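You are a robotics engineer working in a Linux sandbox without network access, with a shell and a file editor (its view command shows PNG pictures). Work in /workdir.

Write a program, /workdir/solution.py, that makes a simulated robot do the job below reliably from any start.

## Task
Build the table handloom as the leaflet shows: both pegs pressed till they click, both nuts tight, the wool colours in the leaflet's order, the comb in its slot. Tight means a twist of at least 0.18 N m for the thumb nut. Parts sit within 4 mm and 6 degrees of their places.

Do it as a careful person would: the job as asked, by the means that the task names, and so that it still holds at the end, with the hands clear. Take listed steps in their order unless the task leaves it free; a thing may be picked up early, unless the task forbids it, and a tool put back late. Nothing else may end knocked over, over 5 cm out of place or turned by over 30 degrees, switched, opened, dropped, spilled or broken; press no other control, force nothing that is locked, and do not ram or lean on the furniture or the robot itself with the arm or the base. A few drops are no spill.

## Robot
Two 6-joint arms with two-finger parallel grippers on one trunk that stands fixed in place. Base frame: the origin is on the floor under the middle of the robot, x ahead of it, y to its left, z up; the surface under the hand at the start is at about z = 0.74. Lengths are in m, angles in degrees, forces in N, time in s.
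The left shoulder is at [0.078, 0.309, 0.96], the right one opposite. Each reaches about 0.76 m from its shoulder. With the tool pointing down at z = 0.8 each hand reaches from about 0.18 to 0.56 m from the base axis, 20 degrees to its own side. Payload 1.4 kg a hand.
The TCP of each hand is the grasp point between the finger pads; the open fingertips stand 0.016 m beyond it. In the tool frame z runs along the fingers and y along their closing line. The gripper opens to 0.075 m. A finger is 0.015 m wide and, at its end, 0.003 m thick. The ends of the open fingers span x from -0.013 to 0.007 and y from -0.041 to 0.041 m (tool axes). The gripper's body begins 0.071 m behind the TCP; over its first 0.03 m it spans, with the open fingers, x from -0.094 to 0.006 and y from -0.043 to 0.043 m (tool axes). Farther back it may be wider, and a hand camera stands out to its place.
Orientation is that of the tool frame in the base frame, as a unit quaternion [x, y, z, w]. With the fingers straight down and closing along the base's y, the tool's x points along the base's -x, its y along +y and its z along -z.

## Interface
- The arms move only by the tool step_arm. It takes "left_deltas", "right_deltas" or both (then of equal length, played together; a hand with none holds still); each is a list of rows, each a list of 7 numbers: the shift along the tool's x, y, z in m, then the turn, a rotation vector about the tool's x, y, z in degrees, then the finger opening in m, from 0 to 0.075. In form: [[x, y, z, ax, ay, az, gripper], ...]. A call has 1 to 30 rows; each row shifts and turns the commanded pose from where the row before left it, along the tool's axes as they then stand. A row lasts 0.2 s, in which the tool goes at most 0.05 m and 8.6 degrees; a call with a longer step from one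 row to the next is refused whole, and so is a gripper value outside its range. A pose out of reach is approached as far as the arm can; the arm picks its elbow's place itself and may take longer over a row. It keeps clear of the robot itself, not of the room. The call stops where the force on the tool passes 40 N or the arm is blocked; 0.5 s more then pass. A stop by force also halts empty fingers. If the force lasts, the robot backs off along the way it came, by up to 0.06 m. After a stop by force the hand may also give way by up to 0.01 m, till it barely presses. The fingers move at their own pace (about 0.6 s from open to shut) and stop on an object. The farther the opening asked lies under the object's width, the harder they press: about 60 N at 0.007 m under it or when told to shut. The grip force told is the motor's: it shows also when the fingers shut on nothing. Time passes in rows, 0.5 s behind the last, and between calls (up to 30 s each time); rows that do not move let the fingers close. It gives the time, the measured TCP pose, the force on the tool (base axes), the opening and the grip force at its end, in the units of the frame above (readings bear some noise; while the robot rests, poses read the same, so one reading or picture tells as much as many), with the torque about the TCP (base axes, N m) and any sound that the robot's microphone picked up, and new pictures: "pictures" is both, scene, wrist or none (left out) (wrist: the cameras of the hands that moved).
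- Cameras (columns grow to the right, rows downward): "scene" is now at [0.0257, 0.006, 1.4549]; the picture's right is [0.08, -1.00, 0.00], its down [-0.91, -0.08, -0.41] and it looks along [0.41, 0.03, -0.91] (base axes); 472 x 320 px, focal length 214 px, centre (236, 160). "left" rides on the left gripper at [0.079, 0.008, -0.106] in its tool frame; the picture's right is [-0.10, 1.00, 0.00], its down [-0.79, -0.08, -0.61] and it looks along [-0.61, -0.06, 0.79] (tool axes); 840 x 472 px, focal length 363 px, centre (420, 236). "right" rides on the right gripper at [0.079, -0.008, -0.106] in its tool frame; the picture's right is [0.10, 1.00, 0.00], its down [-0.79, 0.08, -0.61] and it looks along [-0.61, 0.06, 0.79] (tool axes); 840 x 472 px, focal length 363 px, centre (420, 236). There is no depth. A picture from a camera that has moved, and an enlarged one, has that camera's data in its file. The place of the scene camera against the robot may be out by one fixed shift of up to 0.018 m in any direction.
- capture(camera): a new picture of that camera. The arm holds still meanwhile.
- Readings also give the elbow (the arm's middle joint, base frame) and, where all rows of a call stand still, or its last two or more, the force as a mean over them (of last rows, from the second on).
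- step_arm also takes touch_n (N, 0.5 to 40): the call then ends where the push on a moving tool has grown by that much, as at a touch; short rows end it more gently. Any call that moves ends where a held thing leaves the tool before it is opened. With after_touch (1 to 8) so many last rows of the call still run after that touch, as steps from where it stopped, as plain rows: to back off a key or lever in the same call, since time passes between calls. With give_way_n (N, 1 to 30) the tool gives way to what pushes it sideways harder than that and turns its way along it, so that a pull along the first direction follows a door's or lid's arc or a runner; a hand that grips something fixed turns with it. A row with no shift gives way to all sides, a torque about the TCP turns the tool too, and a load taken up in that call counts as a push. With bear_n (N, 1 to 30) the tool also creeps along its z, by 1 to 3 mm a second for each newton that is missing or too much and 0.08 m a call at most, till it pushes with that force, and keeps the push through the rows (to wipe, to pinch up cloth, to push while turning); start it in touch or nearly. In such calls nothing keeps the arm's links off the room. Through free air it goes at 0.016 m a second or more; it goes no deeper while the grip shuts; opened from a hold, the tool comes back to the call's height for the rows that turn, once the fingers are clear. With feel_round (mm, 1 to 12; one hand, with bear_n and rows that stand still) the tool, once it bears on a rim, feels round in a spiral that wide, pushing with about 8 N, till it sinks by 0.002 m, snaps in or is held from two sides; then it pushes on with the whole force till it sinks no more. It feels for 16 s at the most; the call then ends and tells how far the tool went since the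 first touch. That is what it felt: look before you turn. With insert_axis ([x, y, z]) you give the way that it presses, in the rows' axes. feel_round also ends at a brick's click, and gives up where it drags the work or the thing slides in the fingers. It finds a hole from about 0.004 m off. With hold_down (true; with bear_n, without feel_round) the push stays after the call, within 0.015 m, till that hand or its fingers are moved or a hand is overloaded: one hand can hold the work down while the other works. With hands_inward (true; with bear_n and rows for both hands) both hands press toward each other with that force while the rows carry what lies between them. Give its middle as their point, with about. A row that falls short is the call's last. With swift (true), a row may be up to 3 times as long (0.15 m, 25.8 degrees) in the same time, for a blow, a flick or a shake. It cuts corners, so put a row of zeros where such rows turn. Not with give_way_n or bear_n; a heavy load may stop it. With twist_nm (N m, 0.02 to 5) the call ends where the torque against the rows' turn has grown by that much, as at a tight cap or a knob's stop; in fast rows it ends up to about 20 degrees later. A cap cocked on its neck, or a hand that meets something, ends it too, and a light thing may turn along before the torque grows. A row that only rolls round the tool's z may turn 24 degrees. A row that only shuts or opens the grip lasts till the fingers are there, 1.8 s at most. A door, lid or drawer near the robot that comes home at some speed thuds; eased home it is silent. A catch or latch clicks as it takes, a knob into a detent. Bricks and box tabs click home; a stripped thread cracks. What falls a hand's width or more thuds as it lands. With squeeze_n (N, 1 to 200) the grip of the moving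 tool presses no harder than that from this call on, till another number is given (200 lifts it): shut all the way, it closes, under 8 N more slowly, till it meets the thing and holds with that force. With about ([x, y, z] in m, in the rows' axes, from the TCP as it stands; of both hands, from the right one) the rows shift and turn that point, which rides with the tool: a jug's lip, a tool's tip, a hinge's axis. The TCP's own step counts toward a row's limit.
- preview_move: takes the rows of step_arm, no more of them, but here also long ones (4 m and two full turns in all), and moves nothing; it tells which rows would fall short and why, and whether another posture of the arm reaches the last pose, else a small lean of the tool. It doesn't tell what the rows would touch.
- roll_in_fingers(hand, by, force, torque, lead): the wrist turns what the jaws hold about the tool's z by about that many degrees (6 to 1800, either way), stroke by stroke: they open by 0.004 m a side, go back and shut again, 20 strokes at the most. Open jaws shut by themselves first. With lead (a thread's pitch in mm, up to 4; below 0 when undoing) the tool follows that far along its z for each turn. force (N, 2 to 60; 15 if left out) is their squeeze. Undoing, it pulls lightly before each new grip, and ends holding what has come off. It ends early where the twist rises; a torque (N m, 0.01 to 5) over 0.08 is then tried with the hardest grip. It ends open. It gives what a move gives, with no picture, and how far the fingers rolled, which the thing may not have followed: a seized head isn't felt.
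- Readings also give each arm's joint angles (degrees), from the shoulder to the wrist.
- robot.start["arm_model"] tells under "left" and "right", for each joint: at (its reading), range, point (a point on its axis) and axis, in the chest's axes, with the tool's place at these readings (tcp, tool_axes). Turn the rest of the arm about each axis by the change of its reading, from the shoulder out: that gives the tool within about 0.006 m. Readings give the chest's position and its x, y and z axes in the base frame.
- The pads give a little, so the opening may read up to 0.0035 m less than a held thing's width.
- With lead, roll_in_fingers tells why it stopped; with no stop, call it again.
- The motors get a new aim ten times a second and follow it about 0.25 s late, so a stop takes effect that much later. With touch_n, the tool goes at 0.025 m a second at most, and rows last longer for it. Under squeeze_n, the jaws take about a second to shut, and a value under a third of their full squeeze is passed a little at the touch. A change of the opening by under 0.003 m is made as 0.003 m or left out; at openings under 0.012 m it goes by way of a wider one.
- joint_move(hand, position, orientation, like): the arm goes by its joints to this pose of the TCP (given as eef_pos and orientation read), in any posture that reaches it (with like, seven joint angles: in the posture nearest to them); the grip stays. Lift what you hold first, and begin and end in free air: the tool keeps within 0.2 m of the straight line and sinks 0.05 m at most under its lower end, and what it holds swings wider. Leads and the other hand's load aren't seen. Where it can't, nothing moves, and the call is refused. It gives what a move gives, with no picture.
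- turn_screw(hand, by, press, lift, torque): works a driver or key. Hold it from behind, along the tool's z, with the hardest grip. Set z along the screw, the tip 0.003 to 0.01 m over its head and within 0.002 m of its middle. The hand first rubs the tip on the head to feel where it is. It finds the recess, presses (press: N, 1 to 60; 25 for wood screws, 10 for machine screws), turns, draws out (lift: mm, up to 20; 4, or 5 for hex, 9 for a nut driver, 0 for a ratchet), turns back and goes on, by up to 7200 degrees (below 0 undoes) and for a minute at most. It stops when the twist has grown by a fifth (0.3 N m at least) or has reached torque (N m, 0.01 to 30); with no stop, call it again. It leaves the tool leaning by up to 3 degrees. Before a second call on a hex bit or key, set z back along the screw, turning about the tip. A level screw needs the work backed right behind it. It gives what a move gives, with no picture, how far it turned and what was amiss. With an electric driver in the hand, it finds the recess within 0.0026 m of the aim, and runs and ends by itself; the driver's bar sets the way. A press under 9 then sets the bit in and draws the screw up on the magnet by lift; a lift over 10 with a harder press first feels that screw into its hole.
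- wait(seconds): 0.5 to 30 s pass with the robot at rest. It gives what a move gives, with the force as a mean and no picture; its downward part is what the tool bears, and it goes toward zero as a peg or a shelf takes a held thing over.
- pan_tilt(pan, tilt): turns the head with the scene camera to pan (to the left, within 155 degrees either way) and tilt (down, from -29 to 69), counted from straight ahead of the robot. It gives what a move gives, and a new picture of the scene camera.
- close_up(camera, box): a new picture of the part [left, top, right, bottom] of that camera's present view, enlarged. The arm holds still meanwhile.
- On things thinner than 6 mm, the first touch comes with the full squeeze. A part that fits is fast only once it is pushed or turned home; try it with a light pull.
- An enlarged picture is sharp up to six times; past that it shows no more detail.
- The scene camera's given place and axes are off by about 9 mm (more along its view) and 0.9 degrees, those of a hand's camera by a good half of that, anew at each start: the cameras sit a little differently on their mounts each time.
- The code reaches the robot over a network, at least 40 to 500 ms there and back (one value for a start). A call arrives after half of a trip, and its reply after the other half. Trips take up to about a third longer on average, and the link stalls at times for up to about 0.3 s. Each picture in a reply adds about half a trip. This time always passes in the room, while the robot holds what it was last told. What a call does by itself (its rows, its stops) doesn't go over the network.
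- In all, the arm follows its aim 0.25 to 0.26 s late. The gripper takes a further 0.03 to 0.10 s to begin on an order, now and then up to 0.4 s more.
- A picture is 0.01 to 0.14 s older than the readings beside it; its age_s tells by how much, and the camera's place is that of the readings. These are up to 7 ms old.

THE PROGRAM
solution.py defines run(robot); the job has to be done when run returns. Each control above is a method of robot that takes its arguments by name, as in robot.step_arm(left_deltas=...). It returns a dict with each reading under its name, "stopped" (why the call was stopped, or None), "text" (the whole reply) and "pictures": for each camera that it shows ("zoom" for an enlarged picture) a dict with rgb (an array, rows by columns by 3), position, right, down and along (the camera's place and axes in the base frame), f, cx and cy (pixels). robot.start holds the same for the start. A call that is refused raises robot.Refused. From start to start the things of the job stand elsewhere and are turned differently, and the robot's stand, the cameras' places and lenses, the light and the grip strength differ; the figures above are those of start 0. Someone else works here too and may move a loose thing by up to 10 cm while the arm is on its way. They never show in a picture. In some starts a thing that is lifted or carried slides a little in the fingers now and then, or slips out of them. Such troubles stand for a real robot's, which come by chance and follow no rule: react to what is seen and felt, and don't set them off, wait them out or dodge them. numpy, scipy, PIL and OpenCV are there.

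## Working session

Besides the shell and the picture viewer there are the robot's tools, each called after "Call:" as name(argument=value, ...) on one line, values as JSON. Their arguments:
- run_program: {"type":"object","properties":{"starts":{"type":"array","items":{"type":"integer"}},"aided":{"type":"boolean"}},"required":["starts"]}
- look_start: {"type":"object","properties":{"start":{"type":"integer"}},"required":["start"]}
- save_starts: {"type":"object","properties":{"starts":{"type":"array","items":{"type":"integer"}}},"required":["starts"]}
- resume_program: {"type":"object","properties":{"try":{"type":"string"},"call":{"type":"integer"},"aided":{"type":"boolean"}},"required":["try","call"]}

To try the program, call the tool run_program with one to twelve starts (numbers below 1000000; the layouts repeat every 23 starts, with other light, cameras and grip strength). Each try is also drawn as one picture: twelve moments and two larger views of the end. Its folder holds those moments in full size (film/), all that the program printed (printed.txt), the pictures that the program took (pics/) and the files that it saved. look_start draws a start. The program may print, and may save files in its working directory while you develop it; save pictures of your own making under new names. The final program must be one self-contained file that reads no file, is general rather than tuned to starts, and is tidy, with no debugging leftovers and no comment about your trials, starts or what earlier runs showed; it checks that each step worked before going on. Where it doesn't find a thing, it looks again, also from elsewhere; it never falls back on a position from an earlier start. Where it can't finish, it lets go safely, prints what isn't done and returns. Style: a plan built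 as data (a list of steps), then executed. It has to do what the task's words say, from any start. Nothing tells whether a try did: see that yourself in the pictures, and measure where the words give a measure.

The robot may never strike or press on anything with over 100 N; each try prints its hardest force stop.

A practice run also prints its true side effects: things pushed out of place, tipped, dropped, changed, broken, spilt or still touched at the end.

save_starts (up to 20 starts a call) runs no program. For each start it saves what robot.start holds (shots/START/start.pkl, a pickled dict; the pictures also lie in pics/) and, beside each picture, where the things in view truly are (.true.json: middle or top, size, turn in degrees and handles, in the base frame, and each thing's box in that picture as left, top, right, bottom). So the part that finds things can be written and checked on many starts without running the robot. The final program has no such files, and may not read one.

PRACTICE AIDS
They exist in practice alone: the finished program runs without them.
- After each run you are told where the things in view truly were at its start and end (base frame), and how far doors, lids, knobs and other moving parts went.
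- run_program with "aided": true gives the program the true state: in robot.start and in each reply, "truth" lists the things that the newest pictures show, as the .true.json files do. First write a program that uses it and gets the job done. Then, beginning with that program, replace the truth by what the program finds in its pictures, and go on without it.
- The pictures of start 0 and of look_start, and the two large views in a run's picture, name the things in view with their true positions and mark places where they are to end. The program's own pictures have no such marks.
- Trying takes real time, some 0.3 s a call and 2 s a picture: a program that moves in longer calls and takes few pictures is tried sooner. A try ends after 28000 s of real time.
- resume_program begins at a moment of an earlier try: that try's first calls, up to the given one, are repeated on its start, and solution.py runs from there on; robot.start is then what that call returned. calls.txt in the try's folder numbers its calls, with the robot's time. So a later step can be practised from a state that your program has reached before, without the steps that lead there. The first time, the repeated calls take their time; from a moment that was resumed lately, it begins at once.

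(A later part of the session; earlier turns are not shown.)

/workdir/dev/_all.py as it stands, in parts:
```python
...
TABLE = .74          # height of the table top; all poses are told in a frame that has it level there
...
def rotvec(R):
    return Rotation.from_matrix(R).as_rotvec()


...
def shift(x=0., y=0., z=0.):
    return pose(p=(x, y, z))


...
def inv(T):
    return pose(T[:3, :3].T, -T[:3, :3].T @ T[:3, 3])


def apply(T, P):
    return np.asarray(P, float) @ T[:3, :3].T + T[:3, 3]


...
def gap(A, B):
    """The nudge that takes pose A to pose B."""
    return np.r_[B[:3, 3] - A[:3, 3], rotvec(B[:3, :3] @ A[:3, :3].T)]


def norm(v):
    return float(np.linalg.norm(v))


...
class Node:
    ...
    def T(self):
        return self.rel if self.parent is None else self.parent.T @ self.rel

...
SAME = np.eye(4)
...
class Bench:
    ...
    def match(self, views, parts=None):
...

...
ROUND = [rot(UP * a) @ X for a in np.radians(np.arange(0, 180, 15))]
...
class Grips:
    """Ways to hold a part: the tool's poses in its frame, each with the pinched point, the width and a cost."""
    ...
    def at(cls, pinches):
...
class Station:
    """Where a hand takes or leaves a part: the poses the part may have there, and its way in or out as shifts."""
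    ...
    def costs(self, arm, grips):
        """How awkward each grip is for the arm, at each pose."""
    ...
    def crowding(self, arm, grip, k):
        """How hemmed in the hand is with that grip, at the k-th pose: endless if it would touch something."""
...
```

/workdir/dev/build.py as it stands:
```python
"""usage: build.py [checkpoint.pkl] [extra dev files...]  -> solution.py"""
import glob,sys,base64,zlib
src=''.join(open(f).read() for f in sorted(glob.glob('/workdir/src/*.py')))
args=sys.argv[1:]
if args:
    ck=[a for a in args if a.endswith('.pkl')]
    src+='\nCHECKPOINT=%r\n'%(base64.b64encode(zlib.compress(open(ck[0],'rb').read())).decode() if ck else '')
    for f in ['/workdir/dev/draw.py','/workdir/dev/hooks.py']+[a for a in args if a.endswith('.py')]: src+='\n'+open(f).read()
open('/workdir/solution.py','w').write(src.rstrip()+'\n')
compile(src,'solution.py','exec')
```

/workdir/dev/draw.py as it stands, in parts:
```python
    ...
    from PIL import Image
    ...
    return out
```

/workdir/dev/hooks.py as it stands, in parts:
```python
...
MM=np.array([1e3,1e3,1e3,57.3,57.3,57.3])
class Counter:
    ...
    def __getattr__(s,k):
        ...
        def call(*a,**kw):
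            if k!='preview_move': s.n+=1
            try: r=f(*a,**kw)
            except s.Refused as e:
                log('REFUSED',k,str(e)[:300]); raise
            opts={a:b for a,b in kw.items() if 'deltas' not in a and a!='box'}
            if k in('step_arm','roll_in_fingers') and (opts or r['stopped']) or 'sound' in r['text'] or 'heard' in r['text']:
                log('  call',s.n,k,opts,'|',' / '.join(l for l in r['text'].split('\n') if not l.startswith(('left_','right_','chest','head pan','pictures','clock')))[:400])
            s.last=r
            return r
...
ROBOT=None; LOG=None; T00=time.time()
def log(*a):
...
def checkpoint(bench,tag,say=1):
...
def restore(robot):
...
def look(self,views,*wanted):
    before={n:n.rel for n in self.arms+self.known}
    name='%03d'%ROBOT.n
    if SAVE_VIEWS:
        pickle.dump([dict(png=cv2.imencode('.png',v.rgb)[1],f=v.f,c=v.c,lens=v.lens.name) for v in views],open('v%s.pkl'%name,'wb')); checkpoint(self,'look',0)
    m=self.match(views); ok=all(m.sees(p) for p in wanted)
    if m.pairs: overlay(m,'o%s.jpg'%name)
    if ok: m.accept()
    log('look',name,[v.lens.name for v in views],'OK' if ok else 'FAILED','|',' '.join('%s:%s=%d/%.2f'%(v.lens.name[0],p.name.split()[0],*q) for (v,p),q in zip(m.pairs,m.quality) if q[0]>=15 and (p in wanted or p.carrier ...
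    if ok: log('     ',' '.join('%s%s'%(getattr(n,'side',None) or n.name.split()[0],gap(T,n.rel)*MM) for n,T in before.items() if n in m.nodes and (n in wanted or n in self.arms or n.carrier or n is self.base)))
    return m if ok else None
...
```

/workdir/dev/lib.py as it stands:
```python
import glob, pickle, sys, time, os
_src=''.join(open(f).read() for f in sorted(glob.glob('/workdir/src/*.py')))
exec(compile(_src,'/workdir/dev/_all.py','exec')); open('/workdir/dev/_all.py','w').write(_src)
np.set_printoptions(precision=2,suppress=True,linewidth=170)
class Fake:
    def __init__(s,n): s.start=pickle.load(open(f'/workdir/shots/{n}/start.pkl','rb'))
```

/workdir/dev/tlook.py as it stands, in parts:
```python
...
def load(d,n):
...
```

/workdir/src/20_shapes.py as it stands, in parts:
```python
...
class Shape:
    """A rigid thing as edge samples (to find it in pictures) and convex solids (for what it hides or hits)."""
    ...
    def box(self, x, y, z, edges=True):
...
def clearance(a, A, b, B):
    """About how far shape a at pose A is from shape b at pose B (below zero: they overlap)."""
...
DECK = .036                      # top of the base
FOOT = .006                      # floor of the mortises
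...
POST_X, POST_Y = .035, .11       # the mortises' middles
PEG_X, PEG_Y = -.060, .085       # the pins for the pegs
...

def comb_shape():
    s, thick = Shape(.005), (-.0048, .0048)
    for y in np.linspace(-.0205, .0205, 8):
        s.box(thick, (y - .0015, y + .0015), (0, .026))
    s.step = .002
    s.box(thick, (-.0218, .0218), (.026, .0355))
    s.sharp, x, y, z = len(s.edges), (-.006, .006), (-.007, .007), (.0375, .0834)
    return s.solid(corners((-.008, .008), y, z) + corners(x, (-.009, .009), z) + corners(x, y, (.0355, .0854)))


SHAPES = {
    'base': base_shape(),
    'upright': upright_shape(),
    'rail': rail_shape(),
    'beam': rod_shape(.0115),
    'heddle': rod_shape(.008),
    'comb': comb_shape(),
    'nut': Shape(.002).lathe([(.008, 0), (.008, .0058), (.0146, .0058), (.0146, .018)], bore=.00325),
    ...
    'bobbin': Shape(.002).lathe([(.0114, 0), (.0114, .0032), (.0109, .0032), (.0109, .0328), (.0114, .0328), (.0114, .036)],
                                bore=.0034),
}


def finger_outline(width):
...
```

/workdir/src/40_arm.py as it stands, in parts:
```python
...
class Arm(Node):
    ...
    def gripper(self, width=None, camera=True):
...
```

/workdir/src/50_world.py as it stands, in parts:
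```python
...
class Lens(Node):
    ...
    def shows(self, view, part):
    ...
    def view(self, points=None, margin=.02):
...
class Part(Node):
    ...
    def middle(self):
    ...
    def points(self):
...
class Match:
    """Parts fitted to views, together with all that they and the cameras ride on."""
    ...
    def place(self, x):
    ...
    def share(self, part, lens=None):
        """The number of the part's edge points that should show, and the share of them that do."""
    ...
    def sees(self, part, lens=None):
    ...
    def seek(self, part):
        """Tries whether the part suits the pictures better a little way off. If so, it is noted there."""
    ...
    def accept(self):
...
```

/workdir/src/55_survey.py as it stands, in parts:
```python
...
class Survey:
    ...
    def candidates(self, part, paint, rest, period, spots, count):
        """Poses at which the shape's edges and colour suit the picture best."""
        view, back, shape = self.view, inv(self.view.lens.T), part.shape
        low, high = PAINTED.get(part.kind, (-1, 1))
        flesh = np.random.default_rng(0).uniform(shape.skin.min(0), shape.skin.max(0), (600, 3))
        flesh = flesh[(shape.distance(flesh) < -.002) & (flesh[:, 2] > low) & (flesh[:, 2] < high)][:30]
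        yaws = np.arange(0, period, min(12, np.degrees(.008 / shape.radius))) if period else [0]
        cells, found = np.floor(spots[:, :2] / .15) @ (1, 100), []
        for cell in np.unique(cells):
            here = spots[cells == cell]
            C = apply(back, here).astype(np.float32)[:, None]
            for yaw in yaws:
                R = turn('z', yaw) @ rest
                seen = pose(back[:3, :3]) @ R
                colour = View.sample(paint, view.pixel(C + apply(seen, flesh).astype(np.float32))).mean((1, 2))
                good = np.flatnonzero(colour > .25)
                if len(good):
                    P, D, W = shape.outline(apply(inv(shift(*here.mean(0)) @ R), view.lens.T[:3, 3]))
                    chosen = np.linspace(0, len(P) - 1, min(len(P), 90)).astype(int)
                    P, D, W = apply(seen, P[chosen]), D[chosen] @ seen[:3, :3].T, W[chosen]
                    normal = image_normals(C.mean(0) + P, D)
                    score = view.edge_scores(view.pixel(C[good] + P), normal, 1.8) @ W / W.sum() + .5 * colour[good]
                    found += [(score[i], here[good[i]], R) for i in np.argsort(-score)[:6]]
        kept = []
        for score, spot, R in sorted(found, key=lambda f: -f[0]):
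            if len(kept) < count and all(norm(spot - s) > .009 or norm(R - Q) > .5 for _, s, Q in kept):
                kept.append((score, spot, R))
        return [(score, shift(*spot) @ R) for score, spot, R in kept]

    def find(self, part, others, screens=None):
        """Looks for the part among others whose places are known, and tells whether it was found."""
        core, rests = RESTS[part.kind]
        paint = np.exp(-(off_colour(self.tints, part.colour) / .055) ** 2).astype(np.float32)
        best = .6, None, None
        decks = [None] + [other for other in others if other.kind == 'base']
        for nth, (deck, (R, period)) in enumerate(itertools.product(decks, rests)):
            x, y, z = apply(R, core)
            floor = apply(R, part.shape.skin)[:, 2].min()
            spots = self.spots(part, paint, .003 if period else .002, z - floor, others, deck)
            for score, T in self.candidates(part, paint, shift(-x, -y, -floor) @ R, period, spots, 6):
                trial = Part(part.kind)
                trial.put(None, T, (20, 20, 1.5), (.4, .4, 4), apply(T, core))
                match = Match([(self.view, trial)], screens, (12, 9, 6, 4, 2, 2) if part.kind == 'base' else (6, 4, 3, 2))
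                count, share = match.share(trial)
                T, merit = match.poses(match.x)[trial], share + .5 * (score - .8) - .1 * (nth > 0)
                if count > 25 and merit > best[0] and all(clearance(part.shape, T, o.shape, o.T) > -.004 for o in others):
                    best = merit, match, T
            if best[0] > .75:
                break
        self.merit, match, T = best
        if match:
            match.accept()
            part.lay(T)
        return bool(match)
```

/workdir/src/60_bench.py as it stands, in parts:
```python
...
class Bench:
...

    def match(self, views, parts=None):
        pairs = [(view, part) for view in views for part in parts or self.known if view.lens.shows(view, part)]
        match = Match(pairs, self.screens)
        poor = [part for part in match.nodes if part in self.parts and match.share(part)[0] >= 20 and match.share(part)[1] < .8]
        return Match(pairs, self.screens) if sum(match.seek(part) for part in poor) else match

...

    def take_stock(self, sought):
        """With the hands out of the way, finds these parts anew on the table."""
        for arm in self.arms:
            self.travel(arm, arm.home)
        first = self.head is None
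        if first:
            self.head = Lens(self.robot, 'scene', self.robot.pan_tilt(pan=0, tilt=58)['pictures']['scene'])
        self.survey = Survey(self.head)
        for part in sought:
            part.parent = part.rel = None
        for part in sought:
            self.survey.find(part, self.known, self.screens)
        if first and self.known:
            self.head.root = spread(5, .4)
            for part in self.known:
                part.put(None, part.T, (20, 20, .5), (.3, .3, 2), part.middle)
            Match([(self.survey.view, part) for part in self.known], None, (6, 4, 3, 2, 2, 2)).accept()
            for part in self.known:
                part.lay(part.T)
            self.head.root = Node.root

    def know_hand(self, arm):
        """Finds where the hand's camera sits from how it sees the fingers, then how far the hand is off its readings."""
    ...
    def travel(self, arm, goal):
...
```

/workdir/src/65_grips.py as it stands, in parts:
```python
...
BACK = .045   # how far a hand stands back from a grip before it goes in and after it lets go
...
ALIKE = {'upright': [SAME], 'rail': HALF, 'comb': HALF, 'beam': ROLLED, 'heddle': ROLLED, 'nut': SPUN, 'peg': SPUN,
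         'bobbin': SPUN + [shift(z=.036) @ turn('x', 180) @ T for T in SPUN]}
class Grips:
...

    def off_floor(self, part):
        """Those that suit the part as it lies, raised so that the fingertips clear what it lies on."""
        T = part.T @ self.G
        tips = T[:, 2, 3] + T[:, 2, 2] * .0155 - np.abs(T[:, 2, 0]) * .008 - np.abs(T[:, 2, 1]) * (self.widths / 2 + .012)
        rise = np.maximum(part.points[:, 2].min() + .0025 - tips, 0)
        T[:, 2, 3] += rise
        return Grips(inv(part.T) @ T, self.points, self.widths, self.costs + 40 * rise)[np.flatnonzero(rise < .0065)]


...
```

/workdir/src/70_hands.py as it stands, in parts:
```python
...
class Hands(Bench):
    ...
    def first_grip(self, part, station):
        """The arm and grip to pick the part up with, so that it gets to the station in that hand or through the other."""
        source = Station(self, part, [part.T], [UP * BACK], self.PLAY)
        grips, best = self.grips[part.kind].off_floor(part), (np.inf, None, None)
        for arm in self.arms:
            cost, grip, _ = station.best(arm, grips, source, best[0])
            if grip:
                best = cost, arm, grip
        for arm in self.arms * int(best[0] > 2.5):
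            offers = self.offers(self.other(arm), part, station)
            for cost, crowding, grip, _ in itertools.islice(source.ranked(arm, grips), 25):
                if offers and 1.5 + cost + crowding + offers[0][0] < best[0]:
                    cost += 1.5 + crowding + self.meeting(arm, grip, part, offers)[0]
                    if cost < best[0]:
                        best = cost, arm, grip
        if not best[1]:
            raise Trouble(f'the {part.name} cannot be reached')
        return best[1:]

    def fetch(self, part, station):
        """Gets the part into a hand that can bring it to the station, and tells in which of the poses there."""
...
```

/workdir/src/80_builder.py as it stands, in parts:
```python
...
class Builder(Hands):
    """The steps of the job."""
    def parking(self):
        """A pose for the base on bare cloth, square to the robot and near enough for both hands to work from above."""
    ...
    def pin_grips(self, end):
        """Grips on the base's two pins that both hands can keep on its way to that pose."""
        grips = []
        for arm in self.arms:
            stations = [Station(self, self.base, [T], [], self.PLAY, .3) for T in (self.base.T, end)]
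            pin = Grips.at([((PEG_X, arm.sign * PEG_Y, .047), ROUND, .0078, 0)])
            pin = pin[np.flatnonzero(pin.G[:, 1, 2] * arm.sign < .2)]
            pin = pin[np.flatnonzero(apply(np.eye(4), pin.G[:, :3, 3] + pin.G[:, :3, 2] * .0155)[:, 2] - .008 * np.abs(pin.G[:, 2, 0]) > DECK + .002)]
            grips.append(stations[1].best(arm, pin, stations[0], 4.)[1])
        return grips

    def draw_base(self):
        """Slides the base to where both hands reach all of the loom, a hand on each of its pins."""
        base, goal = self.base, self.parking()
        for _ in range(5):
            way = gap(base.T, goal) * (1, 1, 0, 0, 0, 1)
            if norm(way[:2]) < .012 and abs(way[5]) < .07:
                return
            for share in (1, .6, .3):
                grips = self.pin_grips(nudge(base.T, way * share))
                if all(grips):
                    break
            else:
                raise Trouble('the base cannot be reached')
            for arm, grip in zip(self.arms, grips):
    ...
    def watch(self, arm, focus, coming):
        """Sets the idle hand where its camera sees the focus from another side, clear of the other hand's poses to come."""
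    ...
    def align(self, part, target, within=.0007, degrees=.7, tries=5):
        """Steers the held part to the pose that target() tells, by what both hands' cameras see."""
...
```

Call:
run_program(starts=[0,1], aided=true)

```text
start 0: the program crashed; ended at 163 s after 73 calls; force stops 0; side effects: loom base is still touched; picture: runs/013_start0/film.png
truly, at the start (base frame, m): loom base middle [0.548, 0.055, 0.767], turned -99.0 degrees; warp beam middle [0.501, -0.165, 0.757], turned -1.0 degrees; red heddle rod middle [0.501, -0.212, 0.754], turned -1.0 degrees; warp beam middle [0.5, -0.258, 0.757], turned -1.0 degrees; loom upright middle [0.547, 0.465, 0.754], turned -93.0 degrees; loom upright middle [0.537, 0.377, 0.754], turned -93.0 degrees; bobbin rail middle [0.489, 0.286, 0.766], turned -7.0 degrees; red wool bobbin middle [0.604, -0.314, 0.764], turned -91.0 degrees; blue wool bobbin middle [0.444, -0.311, 0.764], turned -91.0 degrees; cream wool bobbin middle [0.523, -0.373, 0.764], turned -91.0 degrees; green wool bobbin middle [0.603, -0.374, 0.764], turned -91.0 degrees; yellow wool bobbin middle [0.443, -0.372, 0.764], turned -91.0 degrees; black wool bobbin middle [0.524, -0.312, 0.764], turned -91.0 degrees; small beating comb middle [0.371, 0.392, 0.755], turned 173.0 degrees; warping peg middle [0.364, -0.31, 0.77], turned -91.0 degrees; thumb nut middle [0.369, 0.496, 0.755], turned -97.0 degrees
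truly, at the end (base frame, m): loom base middle [0.377, 0.029, 0.767], turned -93.0 degrees; warp beam middle [0.501, -0.165, 0.757], turned -1.0 degrees; red heddle rod middle [0.501, -0.212, 0.754], turned -1.0 degrees; warp beam middle [0.5, -0.258, 0.757], turned -1.0 degrees; bobbin rail middle [0.489, 0.286, 0.766], turned -7.0 degrees; red wool bobbin middle [0.604, -0.314, 0.764], turned -91.0 degrees; blue wool bobbin middle [0.444, -0.311, 0.764], turned -91.0 degrees; cream wool bobbin middle [0.523, -0.373, 0.764], turned -91.0 degrees; green wool bobbin middle [0.603, -0.374, 0.764], turned -91.0 degrees; yellow wool bobbin middle [0.443, -0.372, 0.764], turned -91.0 degrees; black wool bobbin middle [0.524, -0.312, 0.764], turned -91.0 degrees; warping peg middle [0.364, -0.31, 0.77], turned -91.0 degrees; warping peg middle [0.363, -0.37, 0.77], turned -91.0 degrees; right loom tray middle [0.49, -0.275, 0.747], turned -91.0 degrees; left loom tray middle [0.481, 0.388, 0.747], turned -97.0 degrees
Traceback (most recent call last):
  File "solution.py", line 1714, in run
    b.draw_base()
    ~~~~~~~~~~~^^
  File "solution.py", line 1553, in draw_base
    self.reach(arm, base, grip)
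    ~~~~~~~~~~^^^^^^^^^^^^^^^^^
  File "solution.py", line 1396, in reach
    raise Trouble(f'the fingers do not go round the {part.name}')
<run_path>.Trouble: the fingers do not go round the base

start 1: the program crashed; ended at 58 s after 19 calls; force stops 0; side effects: none; picture: runs/013_start1/film.png
truly, at the start (base frame, m): loom base middle [0.526, 0.107, 0.767], turned -63.0 degrees; warp beam middle [0.465, -0.117, 0.757], turned -1.0 degrees; red heddle rod middle [0.464, -0.163, 0.754], turned -1.0 degrees; warp beam middle [0.463, -0.21, 0.757], turned -1.0 degrees; loom upright middle [0.551, 0.519, 0.754], turned -86.0 degrees; loom upright middle [0.55, 0.431, 0.754], turned -86.0 degrees; bobbin rail middle [0.513, 0.335, 0.766], turned -1.0 degrees; red wool bobbin middle [0.566, -0.266, 0.764], turned -91.0 degrees; blue wool bobbin middle [0.406, -0.263, 0.764], turned -91.0 degrees; cream wool bobbin middle [0.485, -0.325, 0.764], turned -91.0 degrees; green wool bobbin middle [0.565, -0.327, 0.764], turned -91.0 degrees; yellow wool bobbin middle [0.405, -0.323, 0.764], turned -91.0 degrees; black wool bobbin middle [0.486, -0.264, 0.764], turned -91.0 degrees; small beating comb middle [0.384, 0.427, 0.755], turned 179.0 degrees; warping peg middle [0.326, -0.261, 0.77], turned -91.0 degrees; thumb nut middle [0.37, 0.53, 0.755], turned -91.0 degrees
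truly, at the end (base frame, m): loom base middle [0.526, 0.107, 0.767], turned -63.0 degrees; warp beam middle [0.465, -0.117, 0.757], turned -1.0 degrees; red heddle rod middle [0.464, -0.163, 0.754], turned -1.0 degrees; warp beam middle [0.463, -0.21, 0.757], turned -1.0 degrees; loom upright middle [0.551, 0.519, 0.754], turned -86.0 degrees; loom upright middle [0.55, 0.431, 0.754], turned -86.0 degrees; bobbin rail middle [0.513, 0.335, 0.766], turned -1.0 degrees; red wool bobbin middle [0.566, -0.266, 0.764], turned -91.0 degrees; blue wool bobbin middle [0.406, -0.263, 0.764], turned -91.0 degrees; cream wool bobbin middle [0.485, -0.325, 0.764], turned -91.0 degrees; green wool bobbin middle [0.565, -0.327, 0.764], turned -91.0 degrees; yellow wool bobbin middle [0.405, -0.323, 0.764], turned -91.0 degrees; black wool bobbin middle [0.486, -0.264, 0.764], turned -91.0 degrees; small beating comb middle [0.384, 0.427, 0.755], turned 179.0 degrees; warping peg middle [0.326, -0.261, 0.77], turned -91.0 degrees; thumb nut middle [0.37, 0.53, 0.755], turned -91.0 degrees
Traceback (most recent call last):
  File "solution.py", line 1714, in run
    b.draw_base()
    ~~~~~~~~~~~^^
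  File "solution.py", line 1551, in draw_base
    raise Trouble('the base cannot be reached')
<run_path>.Trouble: the base cannot be reached
```

```bash
cd /workdir; cut -c1-260 runs/013_start0/log.txt; cut -c1-260 runs/013_start1/log.txt | tail -3
```

```text
[9] ['comb']
[11] look 011 ['left'] OK | l:base=224/0.81
[11]       left[ 7.3 -3.  -1.2 -0.3  2.8  0.6] base[-0.2  0.1 -0.2 -0.   0.  -0.2]
[13] look 013 ['left'] OK | l:base=337/0.91
[13]       left[ 3.3  3.   0.3  1.  -0.2  0.3] base[-0.1 -0.1  0.2  0.   0.   0.2]
[15] look 015 ['right'] OK | r:base=198/0.69
[15]       right[10.9 -6.   5.5 -2.9 -3.4 -1.3] base[14.2  7.3 -2.5  0.2 -0.  -0.3]
[19] look 019 ['right'] OK | r:base=350/0.90
[19]       right[ 5.3 -2.7 -3.4 -1.  -0.7  0.5] base[ -6.3 -12.2   1.9   0.1   0.    1.8]
[19] parking [378.  24. 740.]
[25] look 025 ['left'] OK | l:base=271/0.98
[25]       left[ 7.5 -4.1  0.8  0.8  0.4 -0.4] base[-2.8  0.4 -0.3  0.   0.  -2. ]
[27] look 027 ['left'] OK | l:base=242/0.96
[27]       left[ 0.1 -1.6  0.3  0.2  0.1 -0.3] base[-0.1  0.6  0.4 -0.   0.   0. ]
[32]   call 32 step_arm {'squeeze_n': 30} | left joints allow a turn about the tool's z of: [20.0, -210.0]
[36] look 036 ['right'] OK | r:base=123/0.96
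[36]       right[-2.   2.3 -5.5 -1.9 -0.4 -1.2] base[-0.5 -0.9  0.3 -0.   0.  -0.2]
[39] look 039 ['right'] OK | r:base=116/0.97
[39]       right[-1.5  1.8 -1.3 -0.3 -0.   0.2] base[ 0.8 -0.7  0.   0.  -0.  -0.1]
[44]   call 44 step_arm {'squeeze_n': 30} | right joints allow a turn about the tool's z of: [20.0, -40.0]
[51] look 051 ['left', 'right'] OK | l:base=229/0.94 l:red=108/0.48 l:black=191/0.68 l:beam=150/0.47 r:base=150/0.94
[51]       left[ 1.9 -1.3 -1.2  0.4 -0.3 -0.2] right[ 0.1 -1.   1.1 -0.6 -0.6 -0.2] base[ 0.3  0.3 -0.6  0.1  0.1 -0.3]
[56] look 056 ['left'] OK | l:base=187/0.97
[56]       left[ 0.1 -0.7  0.   0.  -0.1 -0.1] base[-0.   0.  -0.  -0.   0.   0.1]
[58] look 058 ['left'] OK | l:base=184/0.98
[58]       left[ 0.9 -0.1  0.2  0.  -0.1  0.1] base[-0.2  0.  -0.  -0.   0.  -0. ]
[62]   call 62 step_arm {'squeeze_n': 30} | left joints allow a turn about the tool's z of: [90.0, -150.0]
[67] look 067 ['right'] OK | r:base=243/0.97 r:heddle=24/0.54 r:beam=153/0.61
[67]       right[ 2.4 -1.2  0.4 -0.2 -0.2  0. ] base[ 0.7 -0.4 -0.1  0.   0.1  0.6]
[70] look 070 ['right'] OK | r:base=243/0.95 r:beam=72/0.69
[70]       right[-0.7  0.3 -0.2  0.1 -0.1 -0.1] base[-0.4  0.3 -0.1  0.   0.1 -0. ]
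[19] look 019 ['right'] OK | r:base=293/0.89 r:upright=307/0.63 r:upright=325/0.70
[19]       right[-0.   0.7 -7.7  0.1  0.2 -0. ] base[ 0.5 -0.2 -0.2  0.  -0.  -0.2]
[19] parking [375.  60. 740.]
```

View /workdir/runs/013_start0/film.png

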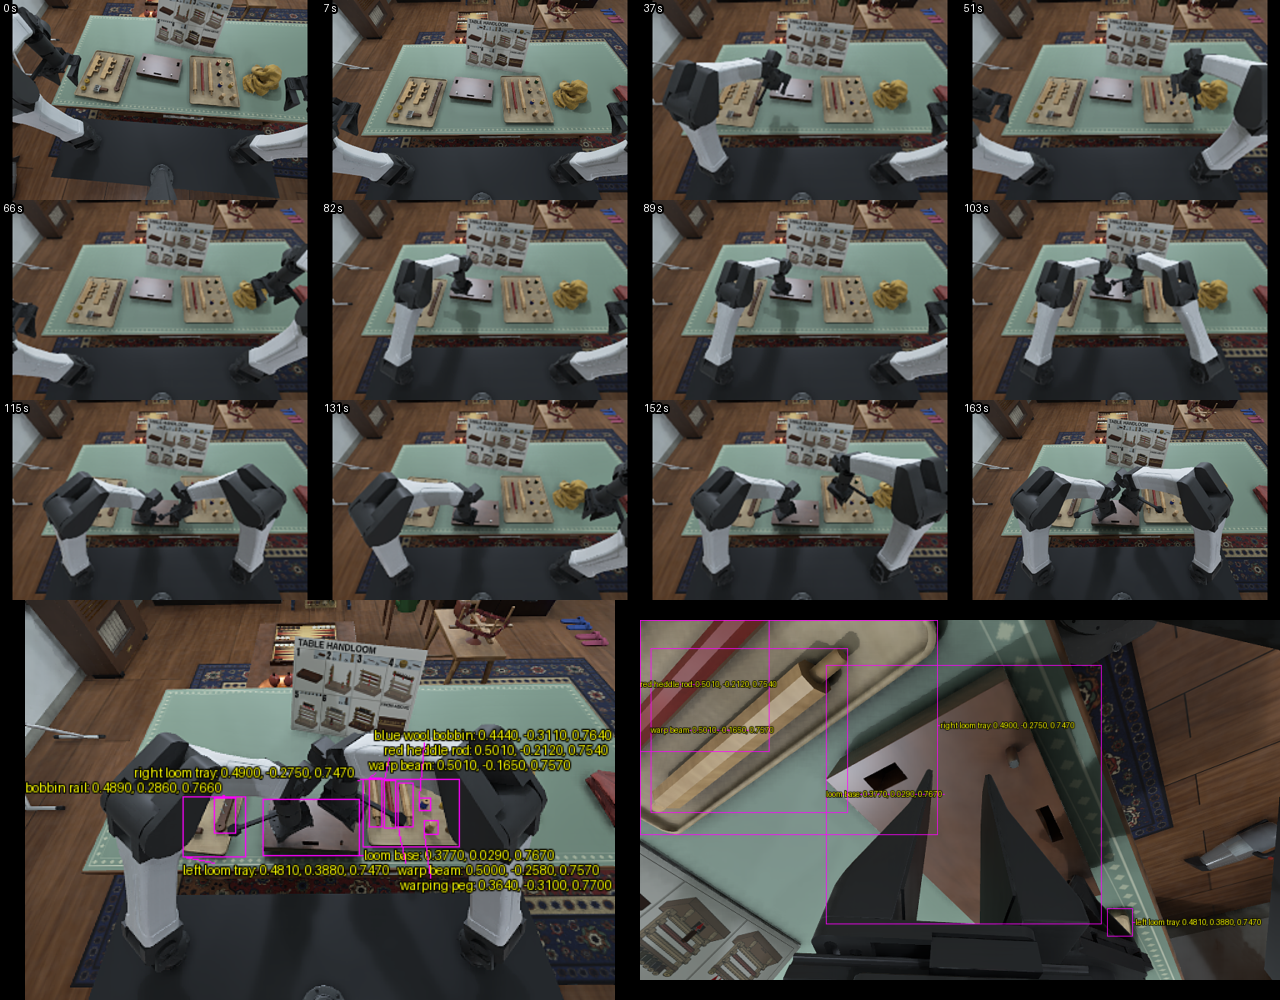

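```bash
cd /workdir; cat > dev/t.py <<'E'
__name__='x'
exec(open('/workdir/dev/tlook.py').read())
b,v=load('runs/013_start1',19); b.match(v).accept()
end=shift(.375,.06,.74)
for arm in b.arms:
    st=[Station(b,b.base,[T],[],.02,.3) for T in (b.base.T,end)]
    pin=Grips.at([((PEG_X, arm.sign * PEG_Y, .047), ROUND, .0078, 0)])
    pin = pin[np.flatnonzero(pin.G[:, 1, 2] * arm.sign < .2)]
    pin = pin[np.flatnonzero(apply(np.eye(4), pin.G[:, :3, 3] + pin.G[:, :3, 2] * .0155)[:, 2] - .008 * np.abs(pin.G[:, 2, 0]) > DECK + .002)]
    c=[s.costs(arm,pin)[:,0] for s in st]
    print(len(pin),[np.isfinite(x).sum() for x in c],np.isfinite(c[0]+c[1]).sum())
    for i in np.argsort(c[0]+c[1])[:3]: print(c[0][i],c[1][i],pin.G[i][:3,2:].T,[s.crowding(arm,pin[i],0) for s in st],clearance(arm.gripper(.0138),pin.G[i],b.base.shape,SAME))
E
python dev/t.py; python dev/tsurvey.py 0 1 2 3 4 5 6 7 8 9 10 11 | grep -v mean
```

```text
672 [np.int64(47), np.int64(48)] 44
2.5456949229618606e-06 -6.661338147750939e-17 [[ 0.  -0.  -1. ]
 [-0.1  0.1  0.1]] [0.0, 0.0] 0.0030340551932297455
2.5456949229618606e-06 -6.661338147750939e-17 [[-0.  -0.  -1. ]
 [-0.1  0.1  0.1]] [0.0, 0.0] 0.0030342151932297445
2.5456949230284742e-06 0.0 [[-0.   0.  -1. ]
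 [-0.1  0.1  0.1]] [0.0, 0.0] 0.003126144839516787
672 [np.int64(0), np.int64(48)] 0
inf inf [[ 0.  -0.2 -1. ]
 [-0.1 -0.1  0.1]] [0.0, 0.0] 0.0023984046087399333
inf inf [[ 0.  -0.  -1. ]
 [-0.1 -0.1  0.1]] [0.0, 0.0] 0.0030999999999999995
inf inf [[ 0.   0.2 -1. ]
 [-0.1 -0.1  0.1]] [0.0, 0.0] 0.002224756431072998
0 17.2s 18 [1.12 1.04 1.04 0.94 1.07 1.1  1.02 1.   1.01 0.9  0.91 0.91 0.91 0.8  1.21 1.21 1.05 1.  ]
1 18.1s 18 [1.16 1.09 0.99 0.97 1.08 1.04 1.06 0.98 0.96 0.93 0.92 0.9  0.9  0.64 1.2  1.19 1.11 1.04]
2 17.6s 18 [1.09 0.94 0.96 1.03 0.98 1.06 1.01 0.98 0.99 0.98 0.89 0.95 0.95 0.94 1.21 1.19 1.04 0.91]
3 21.3s 18 [0.98 0.87 1.06 0.97 1.   1.08 1.02 0.92 0.95 0.93 0.82 0.87 0.65 0.67 1.2  1.2  1.   0.97]
4 17.9s 18 [1.13 0.91 1.01 0.96 1.06 1.07 0.97 0.93 0.94 0.93 0.93 0.87 0.86 0.66 1.22 1.22 1.01 1.01]
5 16.0s 18 [1.05 0.91 1.04 1.06 1.11 1.09 1.04 1.   0.98 0.94 0.88 0.93 0.91 0.85 1.19 1.2  1.03 1.01]
6 16.9s 18 [1.11 1.09 0.96 0.91 0.98 1.01 0.92 0.95 1.03 1.01 0.92 0.93 0.9  0.68 0.97 0.67 1.05 1.03]
7 17.2s 17 [1.1  0.82 1.06 0.94 1.04 1.01 0.99 0.96 0.87 0.84 0.81 0.86 0.77 0.86 1.22 1.2  0.99 0.6 ]
8 16.7s 18 [1.1  0.92 1.   0.96 0.95 1.05 1.01 0.95 0.85 0.8  0.94 0.85 0.8  0.75 1.18 1.17 1.07 0.97]
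9 17.5s 18 [1.04 0.98 1.05 0.99 1.04 1.07 1.02 0.99 0.97 0.91 0.87 0.92 0.87 0.83 1.21 1.21 1.03 1.  ]
10 26.5s 18 [1.11 0.97 0.92 1.05 1.02 1.07 1.06 0.99 0.98 0.87 0.68 0.94 0.93 0.8  1.2  1.19 1.03 0.99]
11 16.8s 18 [1.03 0.94 1.01 0.98 1.03 1.06 0.99 0.99 0.98 0.86 0.84 0.9  0.85 0.78 1.19 1.2  1.08 0.99]
```

```bash
cd /workdir; python - <<'E'
p='src/20_shapes.py'; s=open(p).read()
s=s.replace('''def comb_shape():
    s, thick = Shape(.005), (-.0048, .0048)
    for y in np.linspace(-.0205, .0205, 8):
        s.box(thick, (y - .0015, y + .0015), (0, .026))
''','''def comb_shape(teeth):
    s, thick = Shape(.005 if len(teeth) > 1 else .002), (-.0048, .0048)
    for y in teeth:
        s.box(thick, y, (0, .026))
''').replace("comb_shape(),","comb_shape([(y - .0015, y + .0015) for y in np.linspace(-.0205, .0205, 8)]),")
s=s.replace('''bore=.0034),
}
''','''bore=.0034),
}
FROM_AFAR = dict(SHAPES, comb=comb_shape([(-.022, .022)]))
''')
open(p,'w').write(s)
p='src/55_survey.py'; s=open(p).read()
s=s.replace("inv(self.view.lens.T), part.shape\n","inv(self.view.lens.T), FROM_AFAR[part.kind]\n").replace("trial = Part(part.kind)","trial = Part(part.kind, shape=FROM_AFAR[part.kind])")
open(p,'w').write(s)
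E
sed -i 's/for p in \[Part(.base.),Part(.heddle.)\].*:$/for p in [Part(k) for k in os.environ["K"].split()] if "K" in os.environ else [Part("base"),Part("heddle")]+[Part("bobbin",c) for c in "red blue green yellow black cream".split()]+[Part(k) for k in "beam beam rail upright upright comb nut nut peg peg".split()]:/' dev/tsurvey.py;  K="base rail comb" python dev/tsurvey.py 0 1 2 3 4 5 6 7 8 9 10 11 | cut -c1-150 | paste - -
```

```text
0 7.0s 3 [1.12 0.92 0.83]	   mean [10.38  0.01 -0.06] max dev [1.19 1.01 0.22] res [0. 0. 0.] tilt 0.1
1 7.3s 3 [1.16 0.93 0.83]	   mean [  0.04 -16.13  -0.11] max dev [1.59 0.7  0.22] res [0. 0. 0.] tilt 0.0
2 6.8s 3 [1.09 0.9  0.92]	   mean [-5.47  4.95 -0.08] max dev [1.01 0.75 0.26] res [0. 0. 0.] tilt 0.0
3 6.6s 3 [0.98 0.82 0.87]	   mean [-0.07  4.96 -0.02] max dev [0.65 0.17 0.28] res [0. 0. 0.] tilt 0.1
4 8.1s 3 [1.13 0.94 0.69]	   mean [12.02 -6.43 -0.03] max dev [0.48 0.77 0.22] res [0. 0. 0.] tilt 0.0
5 7.3s 3 [1.05 0.87 0.84]	   mean [ 6.03 12.78 -0.05] max dev [1.51 1.15 0.29] res [0. 0. 0.] tilt 0.0
6 6.6s 3 [1.11 0.91 0.81]	   mean [-1.97  3.05 -0.05] max dev [2.   0.19 0.22] res [0. 0. 0.] tilt 0.1
7 6.8s 3 [1.1  0.8  0.81]	   mean [13.7  17.06  0.07] max dev [1.29 0.24 0.31] res [0. 0. 0.] tilt 0.1
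8 6.0s 3 [1.1  0.94 0.84]	   mean [15.68 -2.33 -0.1 ] max dev [0.73 0.44 0.24] res [0. 0. 0.] tilt 0.1
9 7.9s 3 [1.04 0.89 0.67]	   mean [5.47 1.2  0.06] max dev [1.   0.78 0.2 ] res [0. 0. 0.] tilt 0.1
10 6.5s 3 [1.11 0.87 0.93]	   mean [12.46  4.75 -0.02] max dev [1.27 0.78 0.35] res [0. 0. 0.] tilt 0.2
11 7.1s 3 [1.03 0.84 0.71]	   mean [ 3.85  0.98 -0.09] max dev [1.89 1.27 0.18] res [0. 0. 0.] tilt 0.0
```

```bash
cd /workdir; python - <<'E'
p='src/80_builder.py'; s=open(p).read()
a=s.index("            pin = Grips.at("); b=s.index("            grips.append(stations[1]")
s=s[:a]+'''            pin = Grips.at([((PEG_X, arm.sign * PEG_Y, .048), ROUND, .0078, 0)]).off_floor(self.base, TABLE + DECK)
            skin = arm.gripper(.03).skin
            pin = pin[np.flatnonzero((arm.sign * (pin.G[:, 1] @ np.c_[skin, np.ones(len(skin))].T)).min(1) > .015)]
'''+s[b:]
s=s.replace("if norm(way[:2]) < .012 and abs(way[5]) < .07:","if norm(way[:2]) < .015 and abs(way[5]) < .09:")
s+='''
    def bring(self, part, place, way, play=.012, upright=1., focus=(0, 0, 0)):
        """Fetches the part, carries it to the start of its way in and sets the other hand to watch. Returns the part's goal."""
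        alike = ALIKE[part.kind]
        station = Station(self, part, [place() @ T for T in alike], way, play, upright)
        turned = alike[self.fetch(part, station)]
        arm, goal = part.carrier, lambda: place() @ turned
        coming = [shift(*w) @ goal() @ inv(part.rel) for w in [*way, (0, 0, 0)]]
        self.travel(arm, shift(z=.01) @ coming[0])
        other = self.other(arm)
        self.watch(other, apply(shift(*way[-1]) @ place(), np.multiply(focus, (1, other.sign, 1))), coming + [coming[-1] @ shift(z=-BACK)])
        return goal
'''
open(p,'w').write(s)
p='src/65_grips.py'; s=open(p).read()
s=s.replace("def off_floor(self, part):","def off_floor(self, part, floor):").replace("part.points[:, 2].min() + .0025 - tips","floor + .0025 - tips").replace("clear what it lies on","clear the floor")
open(p,'w').write(s)
p='src/70_hands.py'; s=open(p).read()
s=s.replace(".off_floor(part)",".off_floor(part, part.points[:, 2].min())")
open(p,'w').write(s)
p='src/60_bench.py'; s=open(p).read()
a=s.index("    def match(self"); b=s.index("    def take_stock")
s=s[:a]+'''    def match(self, views, wanted=()):
        """Fits all known parts to the views; wanted ones that fit poorly are sought a little farther off."""
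        pairs = [(view, part) for view in views for part in self.known if view.lens.shows(view, part)]
        match = Match(pairs, self.screens)
        poor = [part for part in wanted if match.share(part)[0] >= 20 and match.share(part)[1] < .8]
        return Match(pairs, self.screens) if sum(match.seek(part) for part in poor) else match

    def look(self, views, *wanted):
        """Fits what the views show. If the wanted parts are among it, the fit is taken over and returned."""
        match = self.match(views, wanted)
        if all(match.sees(part) for part in wanted):
            return match.accept()
        return None

'''+s[b:]
open(p,'w').write(s)
p='dev/hooks.py'; s=open(p).read()
s=s.replace("m=self.match(views); ok","m=self.match(views,wanted); ok")
s=s.replace("if not l.startswith(('left_','right_',","if not l.startswith(('left_','right_','left joints','right joints',")
s+='''
def lg(arm,tag=''):
    log('   ',tag,arm.side,'read-aim',gap(arm.aim,arm.read)*MM,'F',arm.force,'w %.1f'%(arm.width*1e3))
'''
open(p,'w').write(s)
E
cat > dev/p4.py <<'E'
KIT=[('base',),('heddle',)]+[('bobbin',c) for c in 'red blue green yellow black cream'.split()]+[(k,) for k in 'beam beam rail upright upright comb nut nut peg peg'.split()]
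def loose(b,k,c=None): return sorted([p for p in b.known if p.kind==k and not p.fitted and c in(None,p.colour)],key=lambda p:(not p.carrier,p.middle[0]))[0]
def start(robot):
    b=restore(robot)
    if b is None:
        b=Builder(ROBOT,KIT)
        b.take_stock(b.parts)
        log([p.name for p in b.parts if p.rel is None])
        for a in b.arms: b.know_hand(a)
        log('parking',b.parking()[:3,3]*1000)
        b.draw_base()
        log('base',b.base.T[:3,3]*1000, np.degrees(rotvec(b.base.T[:3,:3])))
        checkpoint(b,'base')
    return b
def run(robot):
    b=start(robot)
    p=loose(b,'upright')
    goal=b.bring(p,lambda:b.base.T@shift(POST_X,POST_Y,FOOT),[(0,0,.04)])
    e=b.align(p,lambda:shift(z=.035)@goal()); log('aligned',e*MM)
    checkpoint(b,'hover')
E
python dev/build.py dev/p4.py
```

```text
(no output)
```

Call:
run_program(starts=[0,1], aided=true)

```text
start 0: the program crashed; ended at 239 s after 151 calls; force stops 0; side effects: none; picture: runs/014_start0/film.png
truly, at the start (base frame, m): loom base middle [0.548, 0.055, 0.767], turned -99.0 degrees; warp beam middle [0.501, -0.165, 0.757], turned -1.0 degrees; red heddle rod middle [0.501, -0.212, 0.754], turned -1.0 degrees; warp beam middle [0.5, -0.258, 0.757], turned -1.0 degrees; loom upright middle [0.547, 0.465, 0.754], turned -93.0 degrees; loom upright middle [0.537, 0.377, 0.754], turned -93.0 degrees; bobbin rail middle [0.489, 0.286, 0.766], turned -7.0 degrees; red wool bobbin middle [0.604, -0.314, 0.764], turned -91.0 degrees; blue wool bobbin middle [0.444, -0.311, 0.764], turned -91.0 degrees; cream wool bobbin middle [0.523, -0.373, 0.764], turned -91.0 degrees; green wool bobbin middle [0.603, -0.374, 0.764], turned -91.0 degrees; yellow wool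 bobbin middle [0.443, -0.372, 0.764], turned -91.0 degrees; black wool bobbin middle [0.524, -0.312, 0.764], turned -91.0 degrees; small beating comb middle [0.371, 0.392, 0.755], turned 173.0 degrees; warping peg middle [0.364, -0.31, 0.77], turned -91.0 degrees; thumb nut middle [0.369, 0.496, 0.755], turned -97.0 degrees
truly, at the end (base frame, m): loom base middle [0.383, 0.024, 0.767], turned -91.0 degrees; warp beam middle [0.501, -0.165, 0.757], turned -1.0 degrees; red heddle rod middle [0.501, -0.212, 0.754], turned -1.0 degrees; warp beam middle [0.5, -0.258, 0.757], turned -1.0 degrees; loom upright middle [0.547, 0.465, 0.754], turned -93.0 degrees; loom upright middle [0.537, 0.377, 0.754], turned -93.0 degrees; bobbin rail middle [0.489, 0.286, 0.766], turned -7.0 degrees; red wool bobbin middle [0.604, -0.314, 0.764], turned -91.0 degrees; blue wool bobbin middle [0.444, -0.311, 0.764], turned -91.0 degrees; cream wool bobbin middle [0.523, -0.373, 0.764], turned -91.0 degrees; green wool bobbin middle [0.603, -0.374, 0.764], turned -91.0 degrees; yellow wool bobbin middle [0.443, -0.372, 0.764], turned -91.0 degrees; black wool bobbin middle [0.524, -0.312, 0.764], turned -91.0 degrees; small beating comb middle [0.371, 0.392, 0.755], turned 173.0 degrees; warping peg middle [0.364, -0.31, 0.77], turned -91.0 degrees; warping peg middle [0.363, -0.37, 0.77], turned -91.0 degrees
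Traceback (most recent call last):
  File "solution.py", line 1737, in run
    b=start(robot)
  File "solution.py", line 1732, in start
    b.draw_base()
    ~~~~~~~~~~~^^
  File "solution.py", line 1572, in draw_base
    raise Trouble('the base does not come along')
<run_path>.Trouble: the base does not come along

start 1: the program ran to its end; ended at 244 s after 126 calls; force stops 0; side effects: loom post1 is still touched; picture: runs/014_start1/film.png
truly, at the start (base frame, m): loom base middle [0.526, 0.107, 0.767], turned -63.0 degrees; warp beam middle [0.465, -0.117, 0.757], turned -1.0 degrees; red heddle rod middle [0.464, -0.163, 0.754], turned -1.0 degrees; warp beam middle [0.463, -0.21, 0.757], turned -1.0 degrees; loom upright middle [0.551, 0.519, 0.754], turned -86.0 degrees; loom upright middle [0.55, 0.431, 0.754], turned -86.0 degrees; bobbin rail middle [0.513, 0.335, 0.766], turned -1.0 degrees; red wool bobbin middle [0.566, -0.266, 0.764], turned -91.0 degrees; blue wool bobbin middle [0.406, -0.263, 0.764], turned -91.0 degrees; cream wool bobbin middle [0.485, -0.325, 0.764], turned -91.0 degrees; green wool bobbin middle [0.565, -0.327, 0.764], turned -91.0 degrees; yellow wool bobbin middle [0.405, -0.323, 0.764], turned -91.0 degrees; black wool bobbin middle [0.486, -0.264, 0.764], turned -91.0 degrees; small beating comb middle [0.384, 0.427, 0.755], turned 179.0 degrees; warping peg middle [0.326, -0.261, 0.77], turned -91.0 degrees; thumb nut middle [0.37, 0.53, 0.755], turned -91.0 degrees
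truly, at the end (base frame, m): loom base middle [0.389, 0.071, 0.767], turned -94.0 degrees; warp beam middle [0.465, -0.117, 0.757], turned -1.0 degrees; red heddle rod middle [0.464, -0.163, 0.754], turned -1.0 degrees; warp beam middle [0.463, -0.21, 0.757], turned -1.0 degrees; loom upright middle [0.551, 0.519, 0.754], turned -86.0 degrees; loom upright middle [0.417, 0.18, 0.875], turned -94.0 degrees; bobbin rail middle [0.513, 0.335, 0.766], turned -1.0 degrees; red wool bobbin middle [0.566, -0.266, 0.764], turned -91.0 degrees; blue wool bobbin middle [0.406, -0.263, 0.764], turned -91.0 degrees; cream wool bobbin middle [0.485, -0.325, 0.764], turned -91.0 degrees; green wool bobbin middle [0.565, -0.327, 0.764], turned -91.0 degrees; yellow wool bobbin middle [0.405, -0.323, 0.764], turned -91.0 degrees; black wool bobbin middle [0.486, -0.264, 0.764], turned -91.0 degrees; small beating comb middle [0.384, 0.427, 0.755], turned 179.0 degrees; warping peg middle [0.326, -0.261, 0.77], turned -91.0 degrees; thumb nut middle [0.37, 0.53, 0.755], turned -91.0 degrees
```

```bash
cd /workdir; cut -c1-220 runs/014_start1/log.txt | tail -34; grep -E "parking|look 0[45]" -A1 runs/014_start0/log.txt | cut -c1-200 | tail -12
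```

```text
[60]       right[ 0.7  2.6 -1.6  0.1 -0.5 -0.1] base[-0.1  0.1  0.1  0.   0.   0. ]
[62] look 062 ['right'] OK | r:base=275/0.97 r:beam=76/0.58
[62]       right[-1.2  0.3 -0.4 -0.   0.1  0. ] base[ 0.1  0.1  0.  -0.   0.  -0. ]
[66]   call 66 step_arm {'squeeze_n': 30} | 
[73] look 073 ['left', 'right'] OK | l:base=308/0.91 l:beam=104/0.33 l:upright=388/0.69 r:base=339/0.94 r:beam=86/0.63
[73]       left[ 0.6 -1.4 -0.2 -0.1 -0.4  0. ] right[ 0.2  0.2 -0.5  0.2 -0.3 -0.1] base[-0.6 -0.1  0.2 -0.1  0.1  0.4]
[73] base [388.2  55.1 740.3] [-0.1  0.1 -5. ]
[73] === checkpoint base real 86s cpu 27s
[76] look 076 ['left'] OK | l:upright=307/0.99
[76]       left[-0.2 -1.4 -2.1 -0.1  0.2 -0.1] upright[ 6.7 -0.8  0.1  0.  -0.   0.2]
[78] look 078 ['left'] OK | l:upright=304/0.99
[78]       left[-0.4  1.1  0.1 -0.1 -0.   0. ] upright[ 0.  -0.2  0.  -0.  -0.  -0. ]
[83]   call 83 step_arm {'squeeze_n': 60} | 
[85] look 085 ['left'] OK | l:upright=264/0.97
[85]       left[-0.1 -0.2 -1.2 -0.   0.1 -0. ] upright[-0.7 -0.5 -0.3 -0.1 -0.1 -0.4]
[95] look 095 ['right', 'left'] OK | r:upright=290/0.95 l:upright=264/0.97
[95]       left[ 0.7 -1.6 -0.4  0.4 -0.3  0.3] right[-2.2  0.6  1.4 -0.3 -0.   0. ] base[ 0.2  0.2 -0.1  0.  -0.   0.2] upright[ 0.1 -0.  -0.3  0.1  0.1 -0. ]
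[98] look 098 ['right', 'left'] OK | r:upright=271/0.94 l:upright=264/0.97
[98]       left[-0.4  0.2  0.3  0.  -0.1  0. ] right[-0.4 -0.4  0.1 -0.1  0.1  0. ] base[ 0.1  0.1 -0.   0.  -0.  -0. ] upright[ 0.   0.  -0.1 -0.   0.  -0. ]
[102]   call 102 step_arm {'squeeze_n': 60} | 
[106] look 106 ['left', 'right'] OK | l:base=24/1.00 l:upright=286/0.98 r:upright=234/0.91
[106]       left[-0.4 -1.4  0.8  0.   0.2 -0.1] right[ 0.1  0.   0.1 -0.1 -0.1 -0.1] base[-0.   0.1 -0.  -0.  -0.   0. ] upright[-0.1  0.5  0.1 -0.1 -0.1  0.2]
[113] look 113 ['left', 'right'] OK | l:base=270/0.93 l:upright=269/0.95 r:upright=236/0.92
[113]       left[ 0.8  0.5 -0.3  0.4 -0.3  0.1] right[-0.1 -0.7 -4.4 -0.4  0.1 -0.1] base[ 0.  -0.1  0.  -0.   0.  -0. ] upright[ 0.  -0.1  0.1  0.1  0.1  0. ]
[116] look 116 ['left', 'right'] OK | l:base=253/0.94 l:upright=269/0.93 r:upright=234/0.92
[116]       left[ 0.3 -0.3 -0.   0.   0.  -0.1] right[ 0.1 -1.  -1.4 -0.1 -0.1  0. ] base[ 0.1  0.3  0.1  0.1  0.  -0.1] upright[-0.2  0.   0.2  0.  -0.2  0.1]
[119] look 119 ['left', 'right'] OK | l:base=251/0.94 l:upright=281/0.91 r:upright=234/0.92
[119]       left[ 0.  -0.1 -0.1 -0.   0.  -0. ] right[ 0.2  0.5  1.6  0.1 -0.   0.1] base[-0.1 -0.1 -0.1 -0.   0.   0. ] upright[-0.1  0.   0.1 -0.  -0.1  0. ]
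[122] look 122 ['left', 'right'] OK | l:base=250/0.95 l:upright=279/0.93 r:upright=234/0.93
[122]       left[ 0.1 -0.   0.   0.   0.  -0. ] right[ 0.  -0.   0.2  0.   0.  -0. ] base[ 0. -0. -0. -0. -0. -0.] upright[ 0.  -0.  -0.1 -0.   0.1 -0. ]
[125] look 125 ['left', 'right'] OK | l:base=252/0.95 l:upright=279/0.95 r:upright=234/0.93
[125]       left[-0.1 -0.1 -0.  -0.   0.   0. ] right[ 0.3  0.   0.1  0.  -0.   0. ] base[-0.1 -0.   0.   0.  -0.  -0. ] upright[-0. -0.  0.  0. -0.  0.]
[126] aligned [ 0.8  0.2  2.3  0.3 -0.   0. ]
[126] === checkpoint hover real 147s cpu 33s
[19] parking [378.  24. 740.]
[25] look 025 ['left'] OK | l:base=357/0.90
--
[49] look 049 ['left', 'right'] OK | l:base=319/0.90 r:base=330/0.94
[49]       left[ 1.3 -0.1 -0.6  0.2 -0.3  0.1] right[ 1.  -3.3  0.5 -0.2 -0.6 -0.6] base[ 0.4 -1.3  0.6 -0.   0.  -0.7]
[52] look 052 ['left'] OK | l:base=305/0.96
[52]       left[ 0.5 -1.1  0.4  0.2 -0.2 -0.2] base[ 0.1  0.5  0.1 -0.   0.  -0.1]
[55] look 055 ['left'] OK | l:base=308/0.88
[55]       left[ 0.6  0.6 -0.   0.1 -0.   0.1] base[-0.1 -0.2 -0.1  0.   0.   0. ]
```

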